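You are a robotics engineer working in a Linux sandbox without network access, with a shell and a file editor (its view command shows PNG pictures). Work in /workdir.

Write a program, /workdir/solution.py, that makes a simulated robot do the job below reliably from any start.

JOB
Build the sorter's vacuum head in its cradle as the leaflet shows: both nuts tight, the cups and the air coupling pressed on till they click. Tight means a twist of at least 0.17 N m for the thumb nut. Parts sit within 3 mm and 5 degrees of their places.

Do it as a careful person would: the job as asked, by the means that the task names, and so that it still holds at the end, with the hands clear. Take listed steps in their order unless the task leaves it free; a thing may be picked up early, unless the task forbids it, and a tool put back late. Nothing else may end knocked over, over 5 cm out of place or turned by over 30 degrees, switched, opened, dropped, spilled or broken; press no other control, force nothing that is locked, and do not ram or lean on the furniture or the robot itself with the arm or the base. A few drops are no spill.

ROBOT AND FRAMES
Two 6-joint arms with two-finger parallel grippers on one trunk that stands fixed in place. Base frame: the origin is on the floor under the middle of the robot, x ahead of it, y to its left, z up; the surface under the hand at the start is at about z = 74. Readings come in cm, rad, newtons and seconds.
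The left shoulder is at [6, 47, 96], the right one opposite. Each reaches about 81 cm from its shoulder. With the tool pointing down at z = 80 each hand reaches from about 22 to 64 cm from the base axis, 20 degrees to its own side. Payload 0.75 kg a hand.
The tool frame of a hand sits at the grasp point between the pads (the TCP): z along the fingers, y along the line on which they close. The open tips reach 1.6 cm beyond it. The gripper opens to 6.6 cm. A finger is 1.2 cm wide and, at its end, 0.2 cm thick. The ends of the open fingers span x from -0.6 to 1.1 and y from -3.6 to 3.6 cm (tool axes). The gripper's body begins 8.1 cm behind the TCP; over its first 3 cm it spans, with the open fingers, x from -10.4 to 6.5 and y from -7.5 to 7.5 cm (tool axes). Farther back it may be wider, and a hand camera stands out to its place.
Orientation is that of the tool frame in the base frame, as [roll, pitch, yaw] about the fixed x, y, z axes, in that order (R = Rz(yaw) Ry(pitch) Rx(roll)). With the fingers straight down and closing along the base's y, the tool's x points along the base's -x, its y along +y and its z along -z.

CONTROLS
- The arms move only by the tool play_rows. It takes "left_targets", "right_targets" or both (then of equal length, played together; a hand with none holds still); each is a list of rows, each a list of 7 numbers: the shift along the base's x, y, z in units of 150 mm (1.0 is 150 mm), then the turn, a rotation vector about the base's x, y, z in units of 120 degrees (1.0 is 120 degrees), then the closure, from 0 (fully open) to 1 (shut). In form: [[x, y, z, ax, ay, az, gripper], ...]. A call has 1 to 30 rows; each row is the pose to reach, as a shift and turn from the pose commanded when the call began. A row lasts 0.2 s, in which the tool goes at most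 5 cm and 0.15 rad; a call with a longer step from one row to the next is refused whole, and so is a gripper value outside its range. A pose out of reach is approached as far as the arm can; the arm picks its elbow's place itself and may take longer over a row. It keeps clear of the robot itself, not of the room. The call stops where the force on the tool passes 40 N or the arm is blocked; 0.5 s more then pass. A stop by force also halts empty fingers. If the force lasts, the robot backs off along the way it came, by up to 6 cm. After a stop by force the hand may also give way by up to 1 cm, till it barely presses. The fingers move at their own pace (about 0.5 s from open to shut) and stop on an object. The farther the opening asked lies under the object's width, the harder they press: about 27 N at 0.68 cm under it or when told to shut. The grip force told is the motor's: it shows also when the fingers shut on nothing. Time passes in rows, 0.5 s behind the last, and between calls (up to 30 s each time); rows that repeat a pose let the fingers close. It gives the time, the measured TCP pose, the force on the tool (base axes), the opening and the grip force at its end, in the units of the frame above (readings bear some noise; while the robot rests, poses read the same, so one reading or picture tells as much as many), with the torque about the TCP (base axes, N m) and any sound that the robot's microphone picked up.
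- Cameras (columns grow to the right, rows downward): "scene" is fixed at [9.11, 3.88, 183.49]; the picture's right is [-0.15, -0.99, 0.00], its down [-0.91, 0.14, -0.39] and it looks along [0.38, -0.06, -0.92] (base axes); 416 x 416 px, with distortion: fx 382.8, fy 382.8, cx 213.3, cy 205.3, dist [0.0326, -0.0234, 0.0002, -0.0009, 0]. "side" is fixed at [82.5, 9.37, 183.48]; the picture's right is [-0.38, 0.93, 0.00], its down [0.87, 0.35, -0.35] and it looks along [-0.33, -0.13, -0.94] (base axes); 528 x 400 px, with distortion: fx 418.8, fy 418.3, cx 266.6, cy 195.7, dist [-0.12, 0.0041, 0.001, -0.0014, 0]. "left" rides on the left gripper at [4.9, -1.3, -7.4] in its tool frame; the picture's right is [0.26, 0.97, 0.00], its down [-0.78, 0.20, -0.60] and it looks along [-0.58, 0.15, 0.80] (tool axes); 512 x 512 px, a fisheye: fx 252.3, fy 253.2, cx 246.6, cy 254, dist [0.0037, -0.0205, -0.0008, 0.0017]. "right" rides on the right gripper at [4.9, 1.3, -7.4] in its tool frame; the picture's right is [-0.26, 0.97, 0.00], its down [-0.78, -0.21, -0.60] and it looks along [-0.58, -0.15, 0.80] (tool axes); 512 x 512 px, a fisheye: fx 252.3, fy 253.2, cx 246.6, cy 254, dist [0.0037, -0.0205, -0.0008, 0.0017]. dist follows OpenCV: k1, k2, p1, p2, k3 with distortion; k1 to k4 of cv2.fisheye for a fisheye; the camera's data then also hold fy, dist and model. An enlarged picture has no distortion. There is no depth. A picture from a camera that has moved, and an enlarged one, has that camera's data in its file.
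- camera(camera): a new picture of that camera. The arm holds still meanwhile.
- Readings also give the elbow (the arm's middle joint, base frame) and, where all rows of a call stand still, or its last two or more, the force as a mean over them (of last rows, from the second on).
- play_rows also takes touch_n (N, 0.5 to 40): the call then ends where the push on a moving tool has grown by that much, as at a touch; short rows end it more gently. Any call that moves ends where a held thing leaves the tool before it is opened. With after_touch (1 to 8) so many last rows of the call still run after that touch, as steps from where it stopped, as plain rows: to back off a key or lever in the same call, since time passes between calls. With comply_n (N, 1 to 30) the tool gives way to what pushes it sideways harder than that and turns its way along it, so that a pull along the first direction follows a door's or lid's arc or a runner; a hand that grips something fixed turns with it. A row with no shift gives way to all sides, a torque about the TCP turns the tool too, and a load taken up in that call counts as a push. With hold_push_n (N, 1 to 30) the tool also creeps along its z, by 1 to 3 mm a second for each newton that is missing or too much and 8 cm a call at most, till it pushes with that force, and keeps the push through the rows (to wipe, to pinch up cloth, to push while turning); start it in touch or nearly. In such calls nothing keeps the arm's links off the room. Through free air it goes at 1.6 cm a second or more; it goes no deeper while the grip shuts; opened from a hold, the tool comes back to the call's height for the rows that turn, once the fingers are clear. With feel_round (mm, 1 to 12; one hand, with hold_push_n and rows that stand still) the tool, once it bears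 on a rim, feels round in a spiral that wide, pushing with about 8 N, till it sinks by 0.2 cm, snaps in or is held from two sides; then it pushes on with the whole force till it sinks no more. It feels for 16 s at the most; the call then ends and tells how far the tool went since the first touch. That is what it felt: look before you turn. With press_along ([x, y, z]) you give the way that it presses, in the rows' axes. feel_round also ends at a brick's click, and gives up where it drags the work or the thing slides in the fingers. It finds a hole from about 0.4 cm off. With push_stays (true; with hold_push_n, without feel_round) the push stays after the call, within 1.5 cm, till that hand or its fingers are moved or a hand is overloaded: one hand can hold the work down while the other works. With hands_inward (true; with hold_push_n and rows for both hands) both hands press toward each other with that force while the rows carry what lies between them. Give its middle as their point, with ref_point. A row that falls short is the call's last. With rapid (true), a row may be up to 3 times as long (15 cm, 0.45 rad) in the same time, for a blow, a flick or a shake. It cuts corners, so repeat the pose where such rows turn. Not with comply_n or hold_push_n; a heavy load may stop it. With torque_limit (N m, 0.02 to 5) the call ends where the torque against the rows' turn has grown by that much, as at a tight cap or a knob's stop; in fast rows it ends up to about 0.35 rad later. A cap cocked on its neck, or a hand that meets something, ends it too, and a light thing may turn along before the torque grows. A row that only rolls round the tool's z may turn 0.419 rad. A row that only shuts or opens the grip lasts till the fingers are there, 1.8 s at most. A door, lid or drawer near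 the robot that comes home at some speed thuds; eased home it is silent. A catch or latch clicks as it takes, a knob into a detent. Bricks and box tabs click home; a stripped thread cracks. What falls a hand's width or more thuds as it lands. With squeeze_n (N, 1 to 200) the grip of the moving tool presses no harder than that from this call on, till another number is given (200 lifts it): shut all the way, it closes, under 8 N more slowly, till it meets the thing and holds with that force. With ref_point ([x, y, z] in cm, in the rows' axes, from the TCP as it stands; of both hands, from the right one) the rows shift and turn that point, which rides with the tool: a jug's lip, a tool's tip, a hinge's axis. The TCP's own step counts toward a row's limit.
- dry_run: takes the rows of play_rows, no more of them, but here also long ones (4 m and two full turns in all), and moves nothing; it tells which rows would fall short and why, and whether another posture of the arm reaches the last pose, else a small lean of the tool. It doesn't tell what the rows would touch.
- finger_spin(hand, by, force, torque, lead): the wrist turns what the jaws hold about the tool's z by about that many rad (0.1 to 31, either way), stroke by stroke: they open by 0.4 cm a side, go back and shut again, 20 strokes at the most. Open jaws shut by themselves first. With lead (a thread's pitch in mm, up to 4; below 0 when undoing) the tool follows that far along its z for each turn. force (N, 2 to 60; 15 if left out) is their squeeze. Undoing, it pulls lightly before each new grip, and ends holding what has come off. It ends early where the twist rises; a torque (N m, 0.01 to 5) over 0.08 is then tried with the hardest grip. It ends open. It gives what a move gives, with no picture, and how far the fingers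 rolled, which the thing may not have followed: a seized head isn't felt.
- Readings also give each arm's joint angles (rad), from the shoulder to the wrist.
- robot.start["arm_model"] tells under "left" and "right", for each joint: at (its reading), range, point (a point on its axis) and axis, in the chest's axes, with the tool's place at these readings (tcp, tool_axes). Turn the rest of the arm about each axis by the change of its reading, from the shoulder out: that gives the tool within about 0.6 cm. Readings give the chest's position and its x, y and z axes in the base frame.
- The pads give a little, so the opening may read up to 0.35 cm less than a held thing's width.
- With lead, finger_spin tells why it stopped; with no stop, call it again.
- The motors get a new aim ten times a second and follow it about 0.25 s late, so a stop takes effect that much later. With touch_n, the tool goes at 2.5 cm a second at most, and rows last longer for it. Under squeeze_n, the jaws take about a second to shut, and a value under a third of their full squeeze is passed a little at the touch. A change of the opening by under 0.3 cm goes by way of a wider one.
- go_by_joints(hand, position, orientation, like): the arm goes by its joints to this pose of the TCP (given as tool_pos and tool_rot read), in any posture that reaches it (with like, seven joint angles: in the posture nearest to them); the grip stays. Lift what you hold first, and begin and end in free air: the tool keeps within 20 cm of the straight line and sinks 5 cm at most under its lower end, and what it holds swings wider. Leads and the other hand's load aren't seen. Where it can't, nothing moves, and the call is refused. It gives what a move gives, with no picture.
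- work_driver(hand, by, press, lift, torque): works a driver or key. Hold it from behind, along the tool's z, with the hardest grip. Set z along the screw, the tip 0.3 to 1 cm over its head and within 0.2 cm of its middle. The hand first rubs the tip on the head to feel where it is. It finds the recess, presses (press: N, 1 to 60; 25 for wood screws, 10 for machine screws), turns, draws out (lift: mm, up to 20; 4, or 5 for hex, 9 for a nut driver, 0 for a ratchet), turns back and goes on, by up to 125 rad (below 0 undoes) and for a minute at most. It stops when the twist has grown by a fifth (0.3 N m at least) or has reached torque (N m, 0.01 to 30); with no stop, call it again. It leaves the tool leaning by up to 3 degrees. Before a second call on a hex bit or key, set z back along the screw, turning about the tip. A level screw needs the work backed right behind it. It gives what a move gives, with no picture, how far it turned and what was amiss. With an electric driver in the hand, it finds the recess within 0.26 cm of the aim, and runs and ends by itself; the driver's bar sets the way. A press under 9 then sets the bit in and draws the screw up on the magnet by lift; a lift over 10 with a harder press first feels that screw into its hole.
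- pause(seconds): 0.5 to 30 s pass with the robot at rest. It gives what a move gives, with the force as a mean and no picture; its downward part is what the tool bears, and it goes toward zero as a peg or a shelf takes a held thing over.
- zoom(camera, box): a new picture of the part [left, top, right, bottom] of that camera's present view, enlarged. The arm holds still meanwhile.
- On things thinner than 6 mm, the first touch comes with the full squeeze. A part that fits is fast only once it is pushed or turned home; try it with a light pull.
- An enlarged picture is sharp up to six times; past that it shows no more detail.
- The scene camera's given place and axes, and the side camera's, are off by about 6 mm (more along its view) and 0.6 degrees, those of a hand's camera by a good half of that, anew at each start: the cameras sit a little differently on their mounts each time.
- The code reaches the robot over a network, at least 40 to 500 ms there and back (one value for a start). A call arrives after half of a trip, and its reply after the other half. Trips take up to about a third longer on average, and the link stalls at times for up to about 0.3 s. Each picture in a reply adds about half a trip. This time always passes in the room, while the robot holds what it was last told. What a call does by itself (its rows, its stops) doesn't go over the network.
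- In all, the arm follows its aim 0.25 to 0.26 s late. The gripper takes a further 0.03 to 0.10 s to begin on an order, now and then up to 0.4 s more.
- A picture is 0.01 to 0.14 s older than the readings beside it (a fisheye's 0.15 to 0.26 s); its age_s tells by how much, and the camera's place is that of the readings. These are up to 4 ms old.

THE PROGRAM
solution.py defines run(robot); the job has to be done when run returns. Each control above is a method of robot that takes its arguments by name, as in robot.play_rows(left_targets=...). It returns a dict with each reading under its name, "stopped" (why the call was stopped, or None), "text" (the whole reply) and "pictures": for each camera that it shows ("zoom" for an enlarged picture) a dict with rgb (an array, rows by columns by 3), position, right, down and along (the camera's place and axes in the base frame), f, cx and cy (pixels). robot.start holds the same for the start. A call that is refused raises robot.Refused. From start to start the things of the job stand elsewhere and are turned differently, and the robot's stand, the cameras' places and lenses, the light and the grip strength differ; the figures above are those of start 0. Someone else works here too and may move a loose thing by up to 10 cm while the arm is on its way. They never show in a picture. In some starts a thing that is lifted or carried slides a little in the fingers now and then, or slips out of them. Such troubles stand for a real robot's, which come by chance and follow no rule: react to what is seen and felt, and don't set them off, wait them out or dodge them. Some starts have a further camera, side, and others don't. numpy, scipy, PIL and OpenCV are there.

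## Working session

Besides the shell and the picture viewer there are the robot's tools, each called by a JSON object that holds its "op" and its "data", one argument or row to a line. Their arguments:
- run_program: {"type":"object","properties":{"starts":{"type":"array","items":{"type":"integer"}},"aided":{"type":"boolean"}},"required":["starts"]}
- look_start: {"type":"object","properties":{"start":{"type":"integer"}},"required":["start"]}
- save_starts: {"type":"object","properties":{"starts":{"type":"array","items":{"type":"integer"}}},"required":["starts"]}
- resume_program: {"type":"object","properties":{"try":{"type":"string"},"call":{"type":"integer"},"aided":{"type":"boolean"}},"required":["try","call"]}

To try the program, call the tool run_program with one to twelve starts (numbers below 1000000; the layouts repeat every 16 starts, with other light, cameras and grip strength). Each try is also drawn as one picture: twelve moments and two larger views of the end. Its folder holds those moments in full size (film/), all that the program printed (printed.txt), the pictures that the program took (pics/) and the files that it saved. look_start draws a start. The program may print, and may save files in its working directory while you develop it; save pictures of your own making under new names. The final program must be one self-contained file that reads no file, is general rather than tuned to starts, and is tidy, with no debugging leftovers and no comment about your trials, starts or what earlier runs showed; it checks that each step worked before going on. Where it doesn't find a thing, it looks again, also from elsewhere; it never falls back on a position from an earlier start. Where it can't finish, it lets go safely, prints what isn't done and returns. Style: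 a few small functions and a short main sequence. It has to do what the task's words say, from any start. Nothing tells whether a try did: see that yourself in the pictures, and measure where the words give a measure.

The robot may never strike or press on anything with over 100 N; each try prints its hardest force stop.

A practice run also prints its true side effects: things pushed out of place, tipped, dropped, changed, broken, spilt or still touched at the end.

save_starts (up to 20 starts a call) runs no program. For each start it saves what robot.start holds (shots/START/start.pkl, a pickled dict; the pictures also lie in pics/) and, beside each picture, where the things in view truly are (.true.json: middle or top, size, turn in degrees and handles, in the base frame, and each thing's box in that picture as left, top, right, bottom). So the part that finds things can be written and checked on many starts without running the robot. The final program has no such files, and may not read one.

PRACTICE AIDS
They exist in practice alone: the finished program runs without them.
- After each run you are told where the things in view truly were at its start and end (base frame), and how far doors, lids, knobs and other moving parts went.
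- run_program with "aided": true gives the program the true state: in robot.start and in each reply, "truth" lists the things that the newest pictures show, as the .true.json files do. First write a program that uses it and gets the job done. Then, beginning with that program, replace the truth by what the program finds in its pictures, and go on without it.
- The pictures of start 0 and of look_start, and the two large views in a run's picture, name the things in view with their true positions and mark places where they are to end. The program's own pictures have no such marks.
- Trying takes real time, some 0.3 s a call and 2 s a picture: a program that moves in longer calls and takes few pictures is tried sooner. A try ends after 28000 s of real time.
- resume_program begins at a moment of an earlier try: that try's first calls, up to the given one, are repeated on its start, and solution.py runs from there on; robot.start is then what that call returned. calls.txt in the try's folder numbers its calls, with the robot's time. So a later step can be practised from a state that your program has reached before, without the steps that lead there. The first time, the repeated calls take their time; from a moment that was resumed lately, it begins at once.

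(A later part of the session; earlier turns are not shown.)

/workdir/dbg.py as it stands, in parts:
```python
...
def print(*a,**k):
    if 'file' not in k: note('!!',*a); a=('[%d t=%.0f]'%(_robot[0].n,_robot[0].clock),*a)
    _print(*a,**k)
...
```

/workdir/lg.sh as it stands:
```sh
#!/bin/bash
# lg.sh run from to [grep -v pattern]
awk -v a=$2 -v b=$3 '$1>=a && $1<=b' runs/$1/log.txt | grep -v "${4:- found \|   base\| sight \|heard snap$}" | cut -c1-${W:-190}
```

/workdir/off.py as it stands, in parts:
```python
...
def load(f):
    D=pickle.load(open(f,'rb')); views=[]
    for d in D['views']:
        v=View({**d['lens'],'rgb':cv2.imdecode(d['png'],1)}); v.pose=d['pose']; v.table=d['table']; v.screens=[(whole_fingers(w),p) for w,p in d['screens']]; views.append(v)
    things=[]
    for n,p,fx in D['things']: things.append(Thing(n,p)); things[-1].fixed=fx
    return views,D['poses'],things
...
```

{"op": "run_program", "data": {
  "starts": [0,2,4,5,6,8,9,10,11,12,14,15]
}}

```text
start 0: the program ran to its end; ended at 307 s after 174 calls; force stops 0; side effects: none; picture: runs/046_start0/film.png
truly, at the start (base frame, cm): manifold block middle [41.1, 28.8, 76.4], turned -159.0 degrees; brass stem middle [63.0, -23.0, 77.3], turned -90.0 degrees; brass stem middle [63.0, -27.5, 77.3], turned -90.0 degrees; brass stem middle [63.0, -32.0, 77.3], turned -90.0 degrees; brass stem middle [63.0, -36.5, 77.3], turned -90.0 degrees; keeper plate middle [63.0, 33.0, 75.8], turned -90.0 degrees; suction cup middle [48.9, -31.8, 75.3], turned -180.0 degrees; suction cup middle [42.6, -8.8, 75.3], turned -57.0 degrees; suction cup middle [68.4, -46.1, 75.3], turned 12.0 degrees; suction cup middle [57.4, -23.7, 75.3], turned 107.0 degrees; thumb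 nut middle [72.1, -34.2, 75.1], turned 6.0 degrees; thumb nut middle [50.8, 10.0, 75.1], turned 170.0 degrees; air coupling middle [43.0, -30.0, 76.1], turned 42.0 degrees
truly, at the end (base frame, cm): manifold block middle [59.0, 0.0, 77.6], turned -90.0 degrees; brass stem middle [63.0, -23.0, 77.3], turned -90.0 degrees; brass stem middle [63.0, -27.5, 77.3], turned -90.0 degrees; brass stem middle [63.0, -32.0, 77.3], turned -90.0 degrees; brass stem middle [57.0, 7.0, 78.9], turned -108.0 degrees; keeper plate middle [63.0, 33.0, 75.8], turned -90.0 degrees; suction cup middle [48.9, -31.8, 75.3], turned -180.0 degrees; suction cup middle [42.6, -8.8, 75.3], turned -57.0 degrees; suction cup middle [68.4, -46.1, 75.3], turned 12.0 degrees; suction cup middle [59.8, -32.2, 75.1], turned 47.0 degrees; thumb nut middle [72.1, -34.2, 75.1], turned 6.0 degrees; thumb nut middle [50.8, 10.0, 75.1], turned 170.0 degrees; air coupling middle [43.0, -30.0, 76.1], turned 42.0 degrees
[99 t=172] dropped on purpose; trying again

start 2: the program ran to its end; ended at 262 s after 156 calls; force stops 1, the hardest at 42 N; side effects: none; picture: runs/046_start2/film.png
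truly, at the start (base frame, cm): manifold block middle [47.0, 9.8, 76.4], turned -110.0 degrees; brass stem middle [63.0, -23.0, 77.3], turned -90.0 degrees; brass stem middle [63.0, -27.5, 77.3], turned -90.0 degrees; brass stem middle [63.0, -32.0, 77.3], turned -90.0 degrees; brass stem middle [63.0, -36.5, 77.3], turned -90.0 degrees; keeper plate middle [63.0, 33.0, 75.8], turned -90.0 degrees; suction cup middle [38.0, -9.0, 75.3], turned -85.0 degrees; suction cup middle [44.8, -44.4, 75.3], turned -17.0 degrees; suction cup middle [38.9, -26.4, 75.3], turned 99.0 degrees; suction cup middle [42.4, -18.0, 75.3], turned 173.0 degrees; thumb nut middle [55.3, -45.4, 75.1], turned 47.0 degrees; thumb nut middle [56.3, -19.9, 75.1], turned -180.0 degrees; air coupling middle [56.2, -25.2, 76.1], turned 108.0 degrees
truly, at the end (base frame, cm): manifold block middle [59.0, 0.0, 77.6], turned -90.0 degrees; brass stem middle [57.0, 2.3, 78.9], turned 151.0 degrees; brass stem middle [63.0, -27.5, 77.3], turned -90.0 degrees; brass stem middle [63.0, -32.0, 77.3], turned -90.0 degrees; brass stem middle [63.0, -36.5, 77.3], turned -90.0 degrees; keeper plate middle [63.0, 33.0, 75.8], turned -90.0 degrees; suction cup middle [38.0, -9.0, 75.3], turned -85.0 degrees; suction cup middle [44.8, -44.4, 75.3], turned -17.0 degrees; suction cup middle [38.9, -26.4, 75.3], turned 99.0 degrees; suction cup middle [42.4, -18.0, 75.3], turned 173.0 degrees; thumb nut middle [55.3, -45.4, 75.1], turned 47.0 degrees; thumb nut middle [56.3, -19.9, 75.1], turned -180.0 degrees; air coupling middle [56.2, -25.2, 76.1], turned 108.0 degrees
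[81 t=134] dropped on purpose; trying again

start 4: the program ran to its end; ended at 406 s after 217 calls; force stops 0; side effects: none; picture: runs/046_start4/film.png
truly, at the start (base frame, cm): manifold block middle [44.0, 20.1, 76.4], turned -160.0 degrees; brass stem middle [63.0, -23.0, 77.3], turned -90.0 degrees; brass stem middle [63.0, -27.5, 77.3], turned -90.0 degrees; brass stem middle [63.0, -32.0, 77.3], turned -90.0 degrees; brass stem middle [63.0, -36.5, 77.3], turned -90.0 degrees; keeper plate middle [63.0, 33.0, 75.8], turned -90.0 degrees; suction cup middle [46.5, -1.4, 75.3], turned -42.0 degrees; suction cup middle [51.8, -7.1, 75.3], turned 40.0 degrees; suction cup middle [44.5, -40.3, 75.3], turned 83.0 degrees; suction cup middle [42.0, -12.6, 75.3], turned -170.0 degrees; thumb nut middle [51.8, -35.8, 75.1], turned 129.0 degrees; thumb nut middle [37.7, -28.7, 75.1], turned -159.0 degrees; air coupling middle [56.0, -30.8, 76.1], turned 78.0 degrees
truly, at the end (base frame, cm): manifold block middle [58.9, 0.0, 77.6], turned -90.0 degrees; brass stem middle [63.0, -23.0, 77.3], turned -90.0 degrees; brass stem middle [63.0, -27.5, 77.3], turned -90.0 degrees; brass stem middle [56.9, -2.3, 78.9], turned 75.0 degrees; brass stem middle [63.0, -36.5, 77.3], turned -90.0 degrees; keeper plate middle [63.0, 33.0, 75.8], turned -90.0 degrees; suction cup middle [46.5, -1.4, 75.3], turned -42.0 degrees; suction cup middle [51.8, -7.1, 75.3], turned 40.0 degrees; suction cup middle [44.5, -40.3, 75.3], turned 83.0 degrees; suction cup middle [42.0, -12.6, 75.3], turned -170.0 degrees; thumb nut middle [51.8, -35.8, 75.1], turned 129.0 degrees; thumb nut middle [37.7, -28.7, 75.1], turned -159.0 degrees; air coupling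 middle [56.0, -30.8, 76.1], turned 78.0 degrees
[82 t=150] dropped on purpose; trying again
[131 t=234] the right arm did not get there: out of reach; trying again

start 5: the program ran to its end; ended at 333 s after 215 calls; force stops 0; side effects: none; picture: runs/046_start5/film.png
truly, at the start (base frame, cm): manifold block middle [41.5, 30.0, 76.4], turned 61.0 degrees; brass stem middle [63.0, -23.0, 77.3], turned -90.0 degrees; brass stem middle [63.0, -27.5, 77.3], turned -90.0 degrees; brass stem middle [63.0, -32.0, 77.3], turned -90.0 degrees; brass stem middle [63.0, -36.5, 77.3], turned -90.0 degrees; keeper plate middle [63.0, 33.0, 75.8], turned -90.0 degrees; suction cup middle [48.1, -19.4, 75.3], turned -18.0 degrees; suction cup middle [41.7, -45.2, 75.3], turned -107.0 degrees; suction cup middle [40.8, -10.7, 75.3], turned 96.0 degrees; suction cup middle [49.7, -33.8, 75.3], turned -75.0 degrees; thumb nut middle [46.1, -40.0, 75.1], turned -41.0 degrees; thumb nut middle [46.1, -13.1, 75.1], turned 159.0 degrees; air coupling middle [55.4, -43.4, 76.1], turned 148.0 degrees
truly, at the end (base frame, cm): manifold block middle [59.0, 0.0, 77.6], turned -90.0 degrees; brass stem middle [63.0, -23.0, 77.3], turned -90.0 degrees; brass stem middle [63.0, -27.5, 77.3], turned -90.0 degrees; brass stem middle [63.0, -32.0, 77.3], turned -90.0 degrees; brass stem middle [83.3, -30.9, 74.5], turned -176.0 degrees; keeper plate middle [63.0, 33.0, 75.8], turned -90.0 degrees; suction cup middle [48.1, -19.4, 75.3], turned -18.0 degrees; suction cup middle [41.7, -45.2, 75.3], turned -107.0 degrees; suction cup middle [40.8, -10.7, 75.3], turned 96.0 degrees; suction cup middle [49.7, -33.8, 75.3], turned -75.0 degrees; thumb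 nut middle [46.1, -40.0, 75.1], turned -41.0 degrees; thumb nut middle [46.1, -13.1, 75.1], turned 159.0 degrees; air coupling middle [55.4, -43.4, 76.1], turned 148.0 degrees
[102 t=170] dropped on purpose; trying again
[131 t=202] no way to take the stem to its place; trying again
[173 t=266] no way to take the stem to its place; trying again
[215 t=333] The vacuum head is not finished: no way to take the stem to its place.

start 6: the program ran to its end; ended at 297 s after 169 calls; force stops 0; side effects: none; picture: runs/046_start6/film.png
truly, at the start (base frame, cm): manifold block middle [42.3, 18.1, 76.4], turned 73.0 degrees; brass stem middle [63.0, -23.0, 77.3], turned -90.0 degrees; brass stem middle [63.0, -27.5, 77.3], turned -90.0 degrees; brass stem middle [63.0, -32.0, 77.3], turned -90.0 degrees; brass stem middle [63.0, -36.5, 77.3], turned -90.0 degrees; keeper plate middle [63.0, 33.0, 75.8], turned -90.0 degrees; suction cup middle [50.1, -23.0, 75.3], turned -25.0 degrees; suction cup middle [50.4, -10.0, 75.3], turned -132.0 degrees; suction cup middle [72.6, -27.3, 75.3], turned -110.0 degrees; suction cup middle [33.2, -24.7, 75.3], turned -83.0 degrees; thumb nut middle [69.8, -18.5, 75.1], turned -6.0 degrees; thumb nut middle [54.6, -42.3, 75.1], turned 77.0 degrees; air coupling middle [64.5, -47.0, 74.9], turned -176.0 degrees
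truly, at the end (base frame, cm): manifold block middle [59.0, 0.1, 77.6], turned -90.0 degrees; brass stem middle [63.0, -23.0, 77.3], turned -90.0 degrees; brass stem middle [63.0, -27.5, 77.3], turned -90.0 degrees; brass stem middle [63.0, -32.0, 77.3], turned -90.0 degrees; brass stem middle [57.1, 7.0, 78.9], turned -136.0 degrees; keeper plate middle [63.0, 33.0, 75.8], turned -90.0 degrees; suction cup middle [50.1, -23.0, 75.3], turned -25.0 degrees; suction cup middle [50.4, -10.0, 75.3], turned -132.0 degrees; suction cup middle [72.6, -27.3, 75.3], turned -110.0 degrees; suction cup middle [33.2, -24.7, 75.3], turned -83.0 degrees; thumb nut middle [69.8, -18.5, 75.1], turned -6.0 degrees; thumb nut middle [54.6, -42.3, 75.1], turned 77.0 degrees; air coupling middle [64.5, -47.0, 74.9], turned -176.0 degrees
[98 t=179] dropped on purpose; trying again

start 8: the program ran to its end; ended at 343 s after 171 calls; force stops 0; side effects: none; picture: runs/046_start8/film.png
truly, at the start (base frame, cm): manifold block middle [41.1, 41.1, 76.4], turned -115.0 degrees; brass stem middle [63.0, -23.0, 77.3], turned -90.0 degrees; brass stem middle [63.0, -27.5, 77.3], turned -90.0 degrees; brass stem middle [63.0, -32.0, 77.3], turned -90.0 degrees; brass stem middle [63.0, -36.5, 77.3], turned -90.0 degrees; keeper plate middle [63.0, 33.0, 75.8], turned -90.0 degrees; suction cup middle [70.3, -14.9, 75.3], turned 39.0 degrees; suction cup middle [48.8, -9.3, 75.3], turned 112.0 degrees; suction cup middle [40.3, -10.3, 75.3], turned -46.0 degrees; suction cup middle [43.7, -46.8, 75.3], turned -179.0 degrees; thumb nut middle [46.1, -39.0, 75.1], turned -25.0 degrees; thumb nut middle [67.8, -36.8, 75.1], turned 169.0 degrees; air coupling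 middle [45.7, -32.9, 76.1], turned -176.0 degrees
truly, at the end (base frame, cm): manifold block middle [59.0, 0.0, 77.6], turned -90.0 degrees; brass stem middle [57.0, 2.4, 78.9], turned -75.0 degrees; brass stem middle [63.0, -27.5, 77.3], turned -90.0 degrees; brass stem middle [63.0, -32.0, 77.3], turned -90.0 degrees; brass stem middle [63.0, -36.5, 77.3], turned -90.0 degrees; keeper plate middle [63.0, 33.0, 75.8], turned -90.0 degrees; suction cup middle [70.3, -14.9, 75.3], turned 39.0 degrees; suction cup middle [48.8, -9.3, 75.3], turned 112.0 degrees; suction cup middle [40.3, -10.3, 75.3], turned -46.0 degrees; suction cup middle [43.7, -46.8, 75.3], turned -179.0 degrees; thumb nut middle [46.1, -39.0, 75.1], turned -25.0 degrees; thumb nut middle [67.8, -36.8, 75.1], turned 169.0 degrees; air coupling middle [45.7, -32.9, 76.1], turned -176.0 degrees
[81 t=162] dropped on purpose; trying again

start 9: the program ran to its end; ended at 385 s after 210 calls; force stops 0; side effects: none; picture: runs/046_start9/film.png
truly, at the start (base frame, cm): manifold block middle [44.5, 35.7, 76.4], turned 111.0 degrees; brass stem middle [63.0, -23.0, 77.3], turned -90.0 degrees; brass stem middle [63.0, -27.5, 77.3], turned -90.0 degrees; brass stem middle [63.0, -32.0, 77.3], turned -90.0 degrees; brass stem middle [63.0, -36.5, 77.3], turned -90.0 degrees; keeper plate middle [63.0, 33.0, 75.8], turned -90.0 degrees; suction cup middle [35.5, -6.2, 75.3], turned 61.0 degrees; suction cup middle [46.8, -3.7, 75.3], turned 88.0 degrees; suction cup middle [53.2, -35.3, 75.3], turned -106.0 degrees; suction cup middle [41.6, -41.1, 75.3], turned 59.0 degrees; thumb nut middle [53.4, -29.1, 75.1], turned -128.0 degrees; thumb nut middle [68.7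, -30.8, 75.1], turned -141.0 degrees; air coupling middle [75.2, -27.3, 76.1], turned 165.0 degrees
truly, at the end (base frame, cm): manifold block middle [58.9, 0.0, 77.6], turned -90.0 degrees; brass stem middle [63.0, -23.0, 77.3], turned -90.0 degrees; brass stem middle [74.3, -15.4, 74.5], turned -113.0 degrees; brass stem middle [63.0, -32.0, 77.3], turned -90.0 degrees; brass stem middle [63.0, -36.5, 77.3], turned -90.0 degrees; keeper plate middle [63.0, 33.0, 75.8], turned -90.0 degrees; suction cup middle [35.5, -6.2, 75.3], turned 61.0 degrees; suction cup middle [46.8, -3.7, 75.3], turned 88.0 degrees; suction cup middle [53.2, -35.3, 75.3], turned -106.0 degrees; suction cup middle [41.6, -41.1, 75.3], turned 59.0 degrees; thumb nut middle [53.4, -29.1, 75.1], turned -128.0 degrees; thumb nut middle [68.7, -30.8, 75.1], turned -141.0 degrees; air coupling middle [75.2, -27.3, 76.1], turned 165.0 degrees
[96 t=182] dropped on purpose; trying again
[126 t=218] no way to take the stem to its place; trying again
[168 t=301] no way to take the stem to its place; trying again
[210 t=385] The vacuum head is not finished: no way to take the stem to its place.

start 10: the program ran to its end; ended at 304 s after 197 calls; force stops 0; side effects: none; picture: runs/046_start10/film.png
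truly, at the start (base frame, cm): manifold block middle [43.7, 28.2, 76.4], turned -86.0 degrees; brass stem middle [63.0, -23.0, 77.3], turned -90.0 degrees; brass stem middle [63.0, -27.5, 77.3], turned -90.0 degrees; brass stem middle [63.0, -32.0, 77.3], turned -90.0 degrees; brass stem middle [63.0, -36.5, 77.3], turned -90.0 degrees; keeper plate middle [63.0, 33.0, 75.8], turned -90.0 degrees; suction cup middle [36.2, -15.4, 75.3], turned 95.0 degrees; suction cup middle [50.7, 2.2, 75.3], turned 87.0 degrees; suction cup middle [40.6, -4.5, 75.3], turned 146.0 degrees; suction cup middle [53.3, -24.9, 75.3], turned -172.0 degrees; thumb nut middle [46.8, -2.7, 75.1], turned -95.0 degrees; thumb nut middle [75.8, -27.8, 75.1], turned -164.0 degrees; air coupling middle [42.5, -39.0, 76.1], turned 16.0 degrees; leaflet middle [77.6, 6.1, 87.3], turned -92.0 degrees
truly, at the end (base frame, cm): manifold block middle [59.1, 0.0, 77.6], turned -90.0 degrees; brass stem middle [64.4, -4.4, 74.5], turned 2.0 degrees; brass stem middle [63.0, -27.5, 77.3], turned -90.0 degrees; brass stem middle [63.0, -32.0, 77.3], turned -90.0 degrees; brass stem middle [63.0, -36.5, 77.3], turned -90.0 degrees; keeper plate middle [63.0, 33.0, 75.8], turned -90.0 degrees; suction cup middle [36.2, -15.4, 75.3], turned 95.0 degrees; suction cup middle [50.7, 2.2, 75.3], turned 87.0 degrees; suction cup middle [40.6, -4.5, 75.3], turned 146.0 degrees; suction cup middle [53.3, -24.9, 75.3], turned -172.0 degrees; thumb nut middle [46.8, -2.7, 75.1], turned -95.0 degrees; thumb nut middle [75.8, -27.8, 75.1], turned -164.0 degrees; air coupling middle [42.5, -39.0, 76.1], turned 16.0 degrees
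[83 t=137] dropped on purpose; trying again
[113 t=170] no way to take the stem to its place; trying again
[155 t=234] no way to take the stem to its place; trying again
[197 t=304] The vacuum head is not finished: no way to take the stem to its place.

start 11: the program ran to its end; ended at 312 s after 188 calls; force stops 0; side effects: none; picture: runs/046_start11/film.png
truly, at the start (base frame, cm): manifold block middle [41.1, 28.7, 76.4], turned 134.0 degrees; brass stem middle [63.0, -23.0, 77.3], turned -90.0 degrees; brass stem middle [63.0, -27.5, 77.3], turned -90.0 degrees; brass stem middle [63.0, -32.0, 77.3], turned -90.0 degrees; brass stem middle [63.0, -36.5, 77.3], turned -90.0 degrees; keeper plate middle [63.0, 33.0, 75.8], turned -90.0 degrees; suction cup middle [68.3, -32.7, 75.3], turned -43.0 degrees; suction cup middle [42.1, 3.9, 75.3], turned 33.0 degrees; suction cup middle [40.0, -16.9, 75.3], turned -156.0 degrees; suction cup middle [56.8, -19.2, 75.3], turned -36.0 degrees; thumb nut middle [32.8, -22.2, 75.1], turned 40.0 degrees; thumb nut middle [74.9, -36.2, 75.1], turned 114.0 degrees; air coupling middle [46.9, -8.3, 76.1], turned -12.0 degrees
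truly, at the end (base frame, cm): manifold block middle [59.0, 0.0, 77.6], turned -90.0 degrees; brass stem middle [63.0, -23.0, 77.3], turned -90.0 degrees; brass stem middle [63.0, -27.5, 77.3], turned -90.0 degrees; brass stem middle [63.0, -32.0, 77.3], turned -92.0 degrees; brass stem middle [57.0, -6.9, 78.9], turned -70.0 degrees; keeper plate middle [63.0, 33.0, 75.8], turned -90.0 degrees; suction cup middle [69.0, -27.4, 75.1], turned 59.0 degrees; suction cup middle [42.1, 3.9, 75.3], turned 33.0 degrees; suction cup middle [40.0, -16.9, 75.3], turned -156.0 degrees; suction cup middle [56.8, -19.2, 75.3], turned -36.0 degrees; thumb nut middle [32.8, -22.2, 75.1], turned 40.0 degrees; thumb nut middle [74.9, -36.2, 75.1], turned 114.0 degrees; air coupling middle [46.9, -8.3, 76.1], turned -12.0 degrees
[96 t=160] dropped on purpose; trying again

start 12: the program ran to its end; ended at 381 s after 212 calls; force stops 0; side effects: none; picture: runs/046_start12/film.png
truly, at the start (base frame, cm): manifold block middle [38.8, 40.4, 76.4], turned 24.0 degrees; brass stem middle [63.0, -23.0, 77.3], turned -90.0 degrees; brass stem middle [63.0, -27.5, 77.3], turned -90.0 degrees; brass stem middle [63.0, -32.0, 77.3], turned -90.0 degrees; brass stem middle [63.0, -36.5, 77.3], turned -90.0 degrees; keeper plate middle [63.0, 33.0, 75.8], turned -90.0 degrees; suction cup middle [44.5, -36.9, 75.3], turned -28.0 degrees; suction cup middle [52.2, -32.8, 75.3], turned 84.0 degrees; suction cup middle [72.9, -40.6, 75.3], turned 78.0 degrees; suction cup middle [73.7, -47.1, 75.3], turned -66.0 degrees; thumb nut middle [45.1, -8.4, 75.1], turned 136.0 degrees; thumb nut middle [54.3, -25.9, 75.1], turned -144.0 degrees; air coupling middle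 [58.4, -19.1, 76.1], turned 110.0 degrees
truly, at the end (base frame, cm): manifold block middle [59.0, 0.0, 77.6], turned -90.0 degrees; brass stem middle [63.0, -23.0, 77.3], turned -90.0 degrees; brass stem middle [63.0, -27.5, 77.3], turned -90.0 degrees; brass stem middle [63.0, -32.0, 77.3], turned -90.0 degrees; brass stem middle [57.0, -6.9, 78.9], turned 149.0 degrees; keeper plate middle [63.0, 33.0, 75.8], turned -90.0 degrees; suction cup middle [44.5, -36.9, 75.3], turned -28.0 degrees; suction cup middle [52.2, -32.8, 75.3], turned 84.0 degrees; suction cup middle [72.9, -40.6, 75.3], turned 78.0 degrees; suction cup middle [73.7, -47.1, 75.3], turned -66.0 degrees; thumb nut middle [45.1, -8.4, 75.1], turned 136.0 degrees; thumb nut middle [54.3, -25.9, 75.1], turned -144.0 degrees; air coupling middle [58.4, -19.1, 76.1], turned 110.0 degrees
[55 t=102] the left arm did not get there: stopped in row 5 (left hand): the held thing left the tool; the commanded pose is now the measured one; trying again
[136 t=242] dropped on purpose; trying again

start 14: the program ran to its end; ended at 265 s after 154 calls; force stops 0; side effects: none; picture: runs/046_start14/film.png
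truly, at the start (base frame, cm): manifold block middle [39.6, 22.7, 76.4], turned -136.0 degrees; brass stem middle [63.0, -23.0, 77.3], turned -90.0 degrees; brass stem middle [63.0, -27.5, 77.3], turned -90.0 degrees; brass stem middle [63.0, -32.0, 77.3], turned -90.0 degrees; brass stem middle [63.0, -36.5, 77.3], turned -90.0 degrees; keeper plate middle [63.0, 33.0, 75.8], turned -90.0 degrees; suction cup middle [45.7, -48.5, 75.3], turned 15.0 degrees; suction cup middle [65.0, -13.7, 75.3], turned -78.0 degrees; suction cup middle [40.6, 6.9, 75.3], turned -76.0 degrees; suction cup middle [36.9, -39.2, 75.3], turned 80.0 degrees; thumb nut middle [47.3, -11.5, 75.1], turned -161.0 degrees; thumb nut middle [45.3, -38.1, 75.1], turned -73.0 degrees; air coupling middle [38.5, -11.2, 76.1], turned 47.0 degrees
truly, at the end (base frame, cm): manifold block middle [59.0, -0.1, 77.6], turned -90.0 degrees; brass stem middle [63.0, -23.0, 77.3], turned -90.0 degrees; brass stem middle [63.0, -27.5, 77.3], turned -90.0 degrees; brass stem middle [63.0, -32.0, 77.3], turned -90.0 degrees; brass stem middle [57.0, -6.9, 78.9], turned -137.0 degrees; keeper plate middle [63.0, 33.0, 75.8], turned -90.0 degrees; suction cup middle [45.7, -48.5, 75.3], turned 15.0 degrees; suction cup middle [65.0, -13.7, 75.3], turned -78.0 degrees; suction cup middle [40.6, 6.9, 75.3], turned -76.0 degrees; suction cup middle [36.9, -39.2, 75.3], turned 80.0 degrees; thumb nut middle [47.3, -11.5, 75.1], turned -161.0 degrees; thumb nut middle [45.3, -38.1, 75.1], turned -73.0 degrees; air coupling middle [38.5, -11.2, 76.1], turned 47.0 degrees
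[82 t=142] dropped on purpose; trying again

start 15: the program ran to its end; ended at 433 s after 220 calls; force stops 0; side effects: none; picture: runs/046_start15/film.png
truly, at the start (base frame, cm): manifold block middle [37.8, 20.3, 76.4], turned 78.0 degrees; brass stem middle [63.0, -23.0, 77.3], turned -90.0 degrees; brass stem middle [63.0, -27.5, 77.3], turned -90.0 degrees; brass stem middle [63.0, -32.0, 77.3], turned -90.0 degrees; brass stem middle [63.0, -36.5, 77.3], turned -90.0 degrees; keeper plate middle [63.0, 33.0, 75.8], turned -90.0 degrees; suction cup middle [74.2, -36.8, 75.3], turned -5.0 degrees; suction cup middle [48.9, -8.3, 75.3], turned -128.0 degrees; suction cup middle [65.1, -10.8, 75.3], turned -42.0 degrees; suction cup middle [34.8, -18.7, 75.3], turned 26.0 degrees; thumb nut middle [44.7, -41.1, 75.1], turned -114.0 degrees; thumb nut middle [48.9, 8.6, 75.1], turned -87.0 degrees; air coupling middle [48.3, -30.7, 76.1], turned 37.0 degrees
truly, at the end (base frame, cm): manifold block middle [59.0, -0.1, 77.6], turned -90.0 degrees; brass stem middle [63.0, -23.0, 77.3], turned -90.0 degrees; brass stem middle [63.0, -27.5, 77.3], turned -90.0 degrees; brass stem middle [63.0, -32.0, 77.3], turned -90.0 degrees; brass stem middle [61.3, -11.0, 75.7], turned -19.0 degrees; keeper plate middle [63.0, 33.0, 75.8], turned -90.0 degrees; suction cup middle [74.2, -36.8, 75.3], turned -5.0 degrees; suction cup middle [48.9, -8.3, 75.3], turned -128.0 degrees; suction cup middle [65.1, -10.9, 75.3], turned -44.0 degrees; suction cup middle [34.8, -18.7, 75.3], turned 26.0 degrees; thumb nut middle [44.7, -41.1, 75.1], turned -114.0 degrees; thumb nut middle [48.9, 8.6, 75.1], turned -87.0 degrees; air coupling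 middle [48.3, -30.7, 76.1], turned 37.0 degrees
[100 t=208] dropped on purpose; trying again
[132 t=247] no way to take the stem to its place; trying again
[176 t=342] no way to take the stem to its place; trying again
[220 t=432] The vacuum head is not finished: no way to take the stem to its place.
```

```bash
cd /workdir; grep -h DROP runs/046_*/log.txt | cut -c1-80 | tr '\n' ';'; echo; W=210 ./lg.sh 046_start2 80 160 " found \(cup\|nut\|keep\|coup\)\|   base\| sight \|heard snap$"; echo; W=170 ./lg.sh 046_start4 100 175 " found \(cup\|nut\|keep\|coup\)\|   base\| sight \|heard snap$"; python - <<'E'
import pickle
for r in (2,4):
  for n,k,kw,out in pickle.load(open('runs/046_start%d/calls.pkl'%r,'rb')):
    if 'out of reach' in out['text'] or 'force' in (out.get('stopped') or ''): print(r,n,[l for l in out['text'].split('\n') if 'reach' in l or 'stopped' in l])
E
```

```text
  96  167 DROP stem 0.47 [ 49.35 -29.43  80.08];  80  132 DROP stem 0.73 [58.23 -3.26 84.1 ];  94  157 DROP stem 0.25 [ 63.46 -31.6   84.36]; 134  239 DROP stem 0.33 [ 63.38 -31.28  84.26];  80  140 DROP stem 0.19 [ 63.73 -33.39  84.38];  97  202 DROP stem 0.61 [ 61.49 -17.55  84.43];  79  132 DROP stem 0.25 [ 62.53 -19.62  80.57];  79  146 DROP stem 0.59 [ 61.99 -14.53  84.62]; 100  167 DROP stem 0.39 [ 64.46 -25.11  84.78];  96  176 DROP stem 0.16 [ 62.82 -36.3   86.38];  79  158 DROP stem 0.46 [ 61.75 -13.14  83.72];  94  179 DROP stem 0.38 [ 63.08 -18.71  84.36];
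  81  134 !! dropped on purpose; trying again
  91  156 seated stem 0.19 [0.06 -0.06 0.06 | -4.1 -4.0 0.0]
 111  168 found stem [ 62.13 -19.84  74.69] 0.83 up -0.1 yaw -75
 111  168 route stem [ 62.13 -19.84  74.69] right tilt 25 [ 21.  64.  45.  25.  60. -69.] -> [39.    3.   70.76] [58. 50. 75. -6. 31. 12.] False 3.6
 114  184 inspect stem [-0.30 0.20 -0.01 | 0.5 -0.6 -12.5] 0.77L 0.76L 0.76L 0.73L 0.72L
 118  190 down r [-0.20 0.17 0.84 | 0.3 0.7 1.3] F [-29 -15  19] w 6.6 
 120  191 shut r [-0.15 0.13 1.03 | 0.2 0.8 1.3] F [-3 -2  1] w 4.81 
 124  199 put r [-0.02 -0.24 -0.33 | -0.5 0.2 -0.1] F [-4 -5  3] w 0.68 
 128  204 route stem [37.88  0.85 74.68] left tilt 38 [-38.  52.  78. -48.  54. -70.] -> [56.76  2.16 75.95] [-53.  61.  55.  65.  46. -94.] True 3.1
 133  218 inspect stem [-0.84 -0.29 -0.03 | 0.2 -0.7 -11.4] 1.02L 0.92L 0.87L 0.83L 0.53^
 137  223 down l [0.12 -0.24 0.16 | -0.3 -0.1 0.3] F [-3  3  3] w 2.21 
 138  224 shut l [0.10 -0.25 0.17 | -0.4 0.0 0.2] F [-3  4  4] w 0.65 
 143  237 line_up 0.91 [-0.06 0.04 0.11 | 1.3 -0.1 0.0]
 145  240 near l [-0.11 -0.08 -0.14 | -0.1 0.2 0.1] F [-10   3   2] w 0.65 
 147  244 pressed l [0.21 0.02 0.01 | 0.8 -0.1 -0.2] F [ 2  0 -1] w 0.68 
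 153  248 seated stem 0.98 [0.03 0.02 -0.01 | -0.1 -0.1 -0.0]
 153  248 == done stem real 340
 153  248 times {'go_by_joints': (9, 9), 'play_rows': (82, 201), 'zoom': (43, 44), 'camera': (19, 35)} real 340 cpu 31

 112  185 found stem [ 66.89 -14.7   74.69] 0.84 up -0.1 yaw -120
 112  185 route stem [ 66.89 -14.7   74.69] right tilt 40 [29. 67. 45.  2. 28. -2.] -> [36.   -0.   70.76] [  44.   61.   57.   42.   72. -113.] False 3.8
 115  205 inspect stem [-0.25 -0.08 -0.05 | 0.1 0.0 1.4] 0.93L 0.92L 0.90L 0.90L 0.89L
 119  211 down r [-0.02 -0.01 0.05 | -0.0 0.0 0.0] F [-10  -6   4] w 6.61 
 120  212 shut r [0.07 0.06 0.07 | 0.1 -0.2 0.0] F [-10  -7   4] w 0.88 
 125  223 put r [0.04 0.09 -0.13 | 0.4 -0.1 -0.0] F [-6 -7  4] w 0.88 
 129  228 route stem [38.4  -0.36 74.69] right tilt 38 [ 72.  54.  74. -47.  56. -71.] -> [57.04 -2.05 75.98] [ 53.  62.  53. -65.  46.  93.] True 3.1
 131  234 !! the right arm did not get there: out of reach; trying again
 137  254 seated stem 0.14 [-0.00 0.00 1.74 | 0.8 0.9 0.0]
 157  266 found stem [38.4  -0.91 74.69] 0.58 up -0.1 yaw -30
 175  306 found stem [37.81 -1.41 74.69] 0.56 up -0.1 yaw -45
 175  306 route stem [37.81 -1.41 74.69] left tilt 2 [-57.  55.  60.  -0.  67. -12.] -> [39.66 27.37 74.69] [-28.  33. 106.   2.  40. 136.] False 4.8
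2 119 ['stopped in row 1 (right hand): the force on the tool passed its limit at 42 N (the readings are from after the stop); the commanded pose is now the measured one']
4 130 ["right hand out of reach, approached as far as the arm can: row 22 (row 22: the arm would meet the robot's body; short by 1.4 cm and 0.017 rad)"]
```

```bash
cd /workdir && ls && cat final.sh && cat build.sh && wc -l kin.py vis.py things.py see.py arm.py plan.py job.py
```

```text
__pycache__
arm.py
arm_v1.py
arm_v2.py
bench.py
bot.py
build.sh
c1.py
c2.py
cal.pkl
cl.py
dbg.py
dev.py
drop.py
drop2.py
drop3.py
dropkey
e1.py
e2.py
e3.py
e4.py
exp10.py
exp11.py
f1.py
f2.py
f3.py
f4.py
few.py
final.sh
g1.py
g2.py
g3.py
g4.py
g5.py
g6.py
g7.py
g8.py
job.py
job0.py
k1.py
k10.py
k11.py
k12.py
k13.py
k14.py
k15.py
k16.py
k17.py
k18.py
k19.py
k2.py
k20.py
k21.py
k22.py
k23.py
k24.py
k25.py
k26.py
k27.py
k3.py
k4.py
k5.py
k6.py
k7.py
k8.py
k9.py
keep
kin.py
kin_old.py
lay.py
lay.txt
lg.sh
lib0.py
m1.py
mont.py
off.py
old_arm3.py
old_arm4.py
old_job1.py
old_job2.py
old_see1.py
old_vis2.py
one.py
p1.py
p2.py
pic.py
pics
plan.py
runs
see.py
shots
solution.py
start0
stat.py
sub.py
t1.py
t2.py
t3.py
t4.py
t5.py
t6.py
things.py
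things_v1.py
vis.py
vis_old.py
vis_v1.py
w1.py
x1.py
x10.py
x2.py
x3.py
x4.py
x5.py
x6.py
x7.py
x8.py
x9.py
#!/bin/bash
cd /workdir; cat kin.py vis.py things.py see.py arm.py plan.py job.py | grep -v '#D$' > solution.py; python -m py_compile solution.py && wc -l solution.py
#!/bin/bash
# build.sh [extra files...] : debug build -> solution.py ; STOP=name stops after that checkpoint
cd /workdir; cat kin.py vis.py things.py see.py arm.py plan.py job.py dbg.py "$@" > solution.py
[ -n "$STOP" ] && echo "STOP='$STOP'" >> solution.py
python -m py_compile solution.py && wc -l solution.py
  100 kin.py
  241 vis.py
  139 things.py
  108 see.py
  249 arm.py
  128 plan.py
  560 job.py
 1525 total
```

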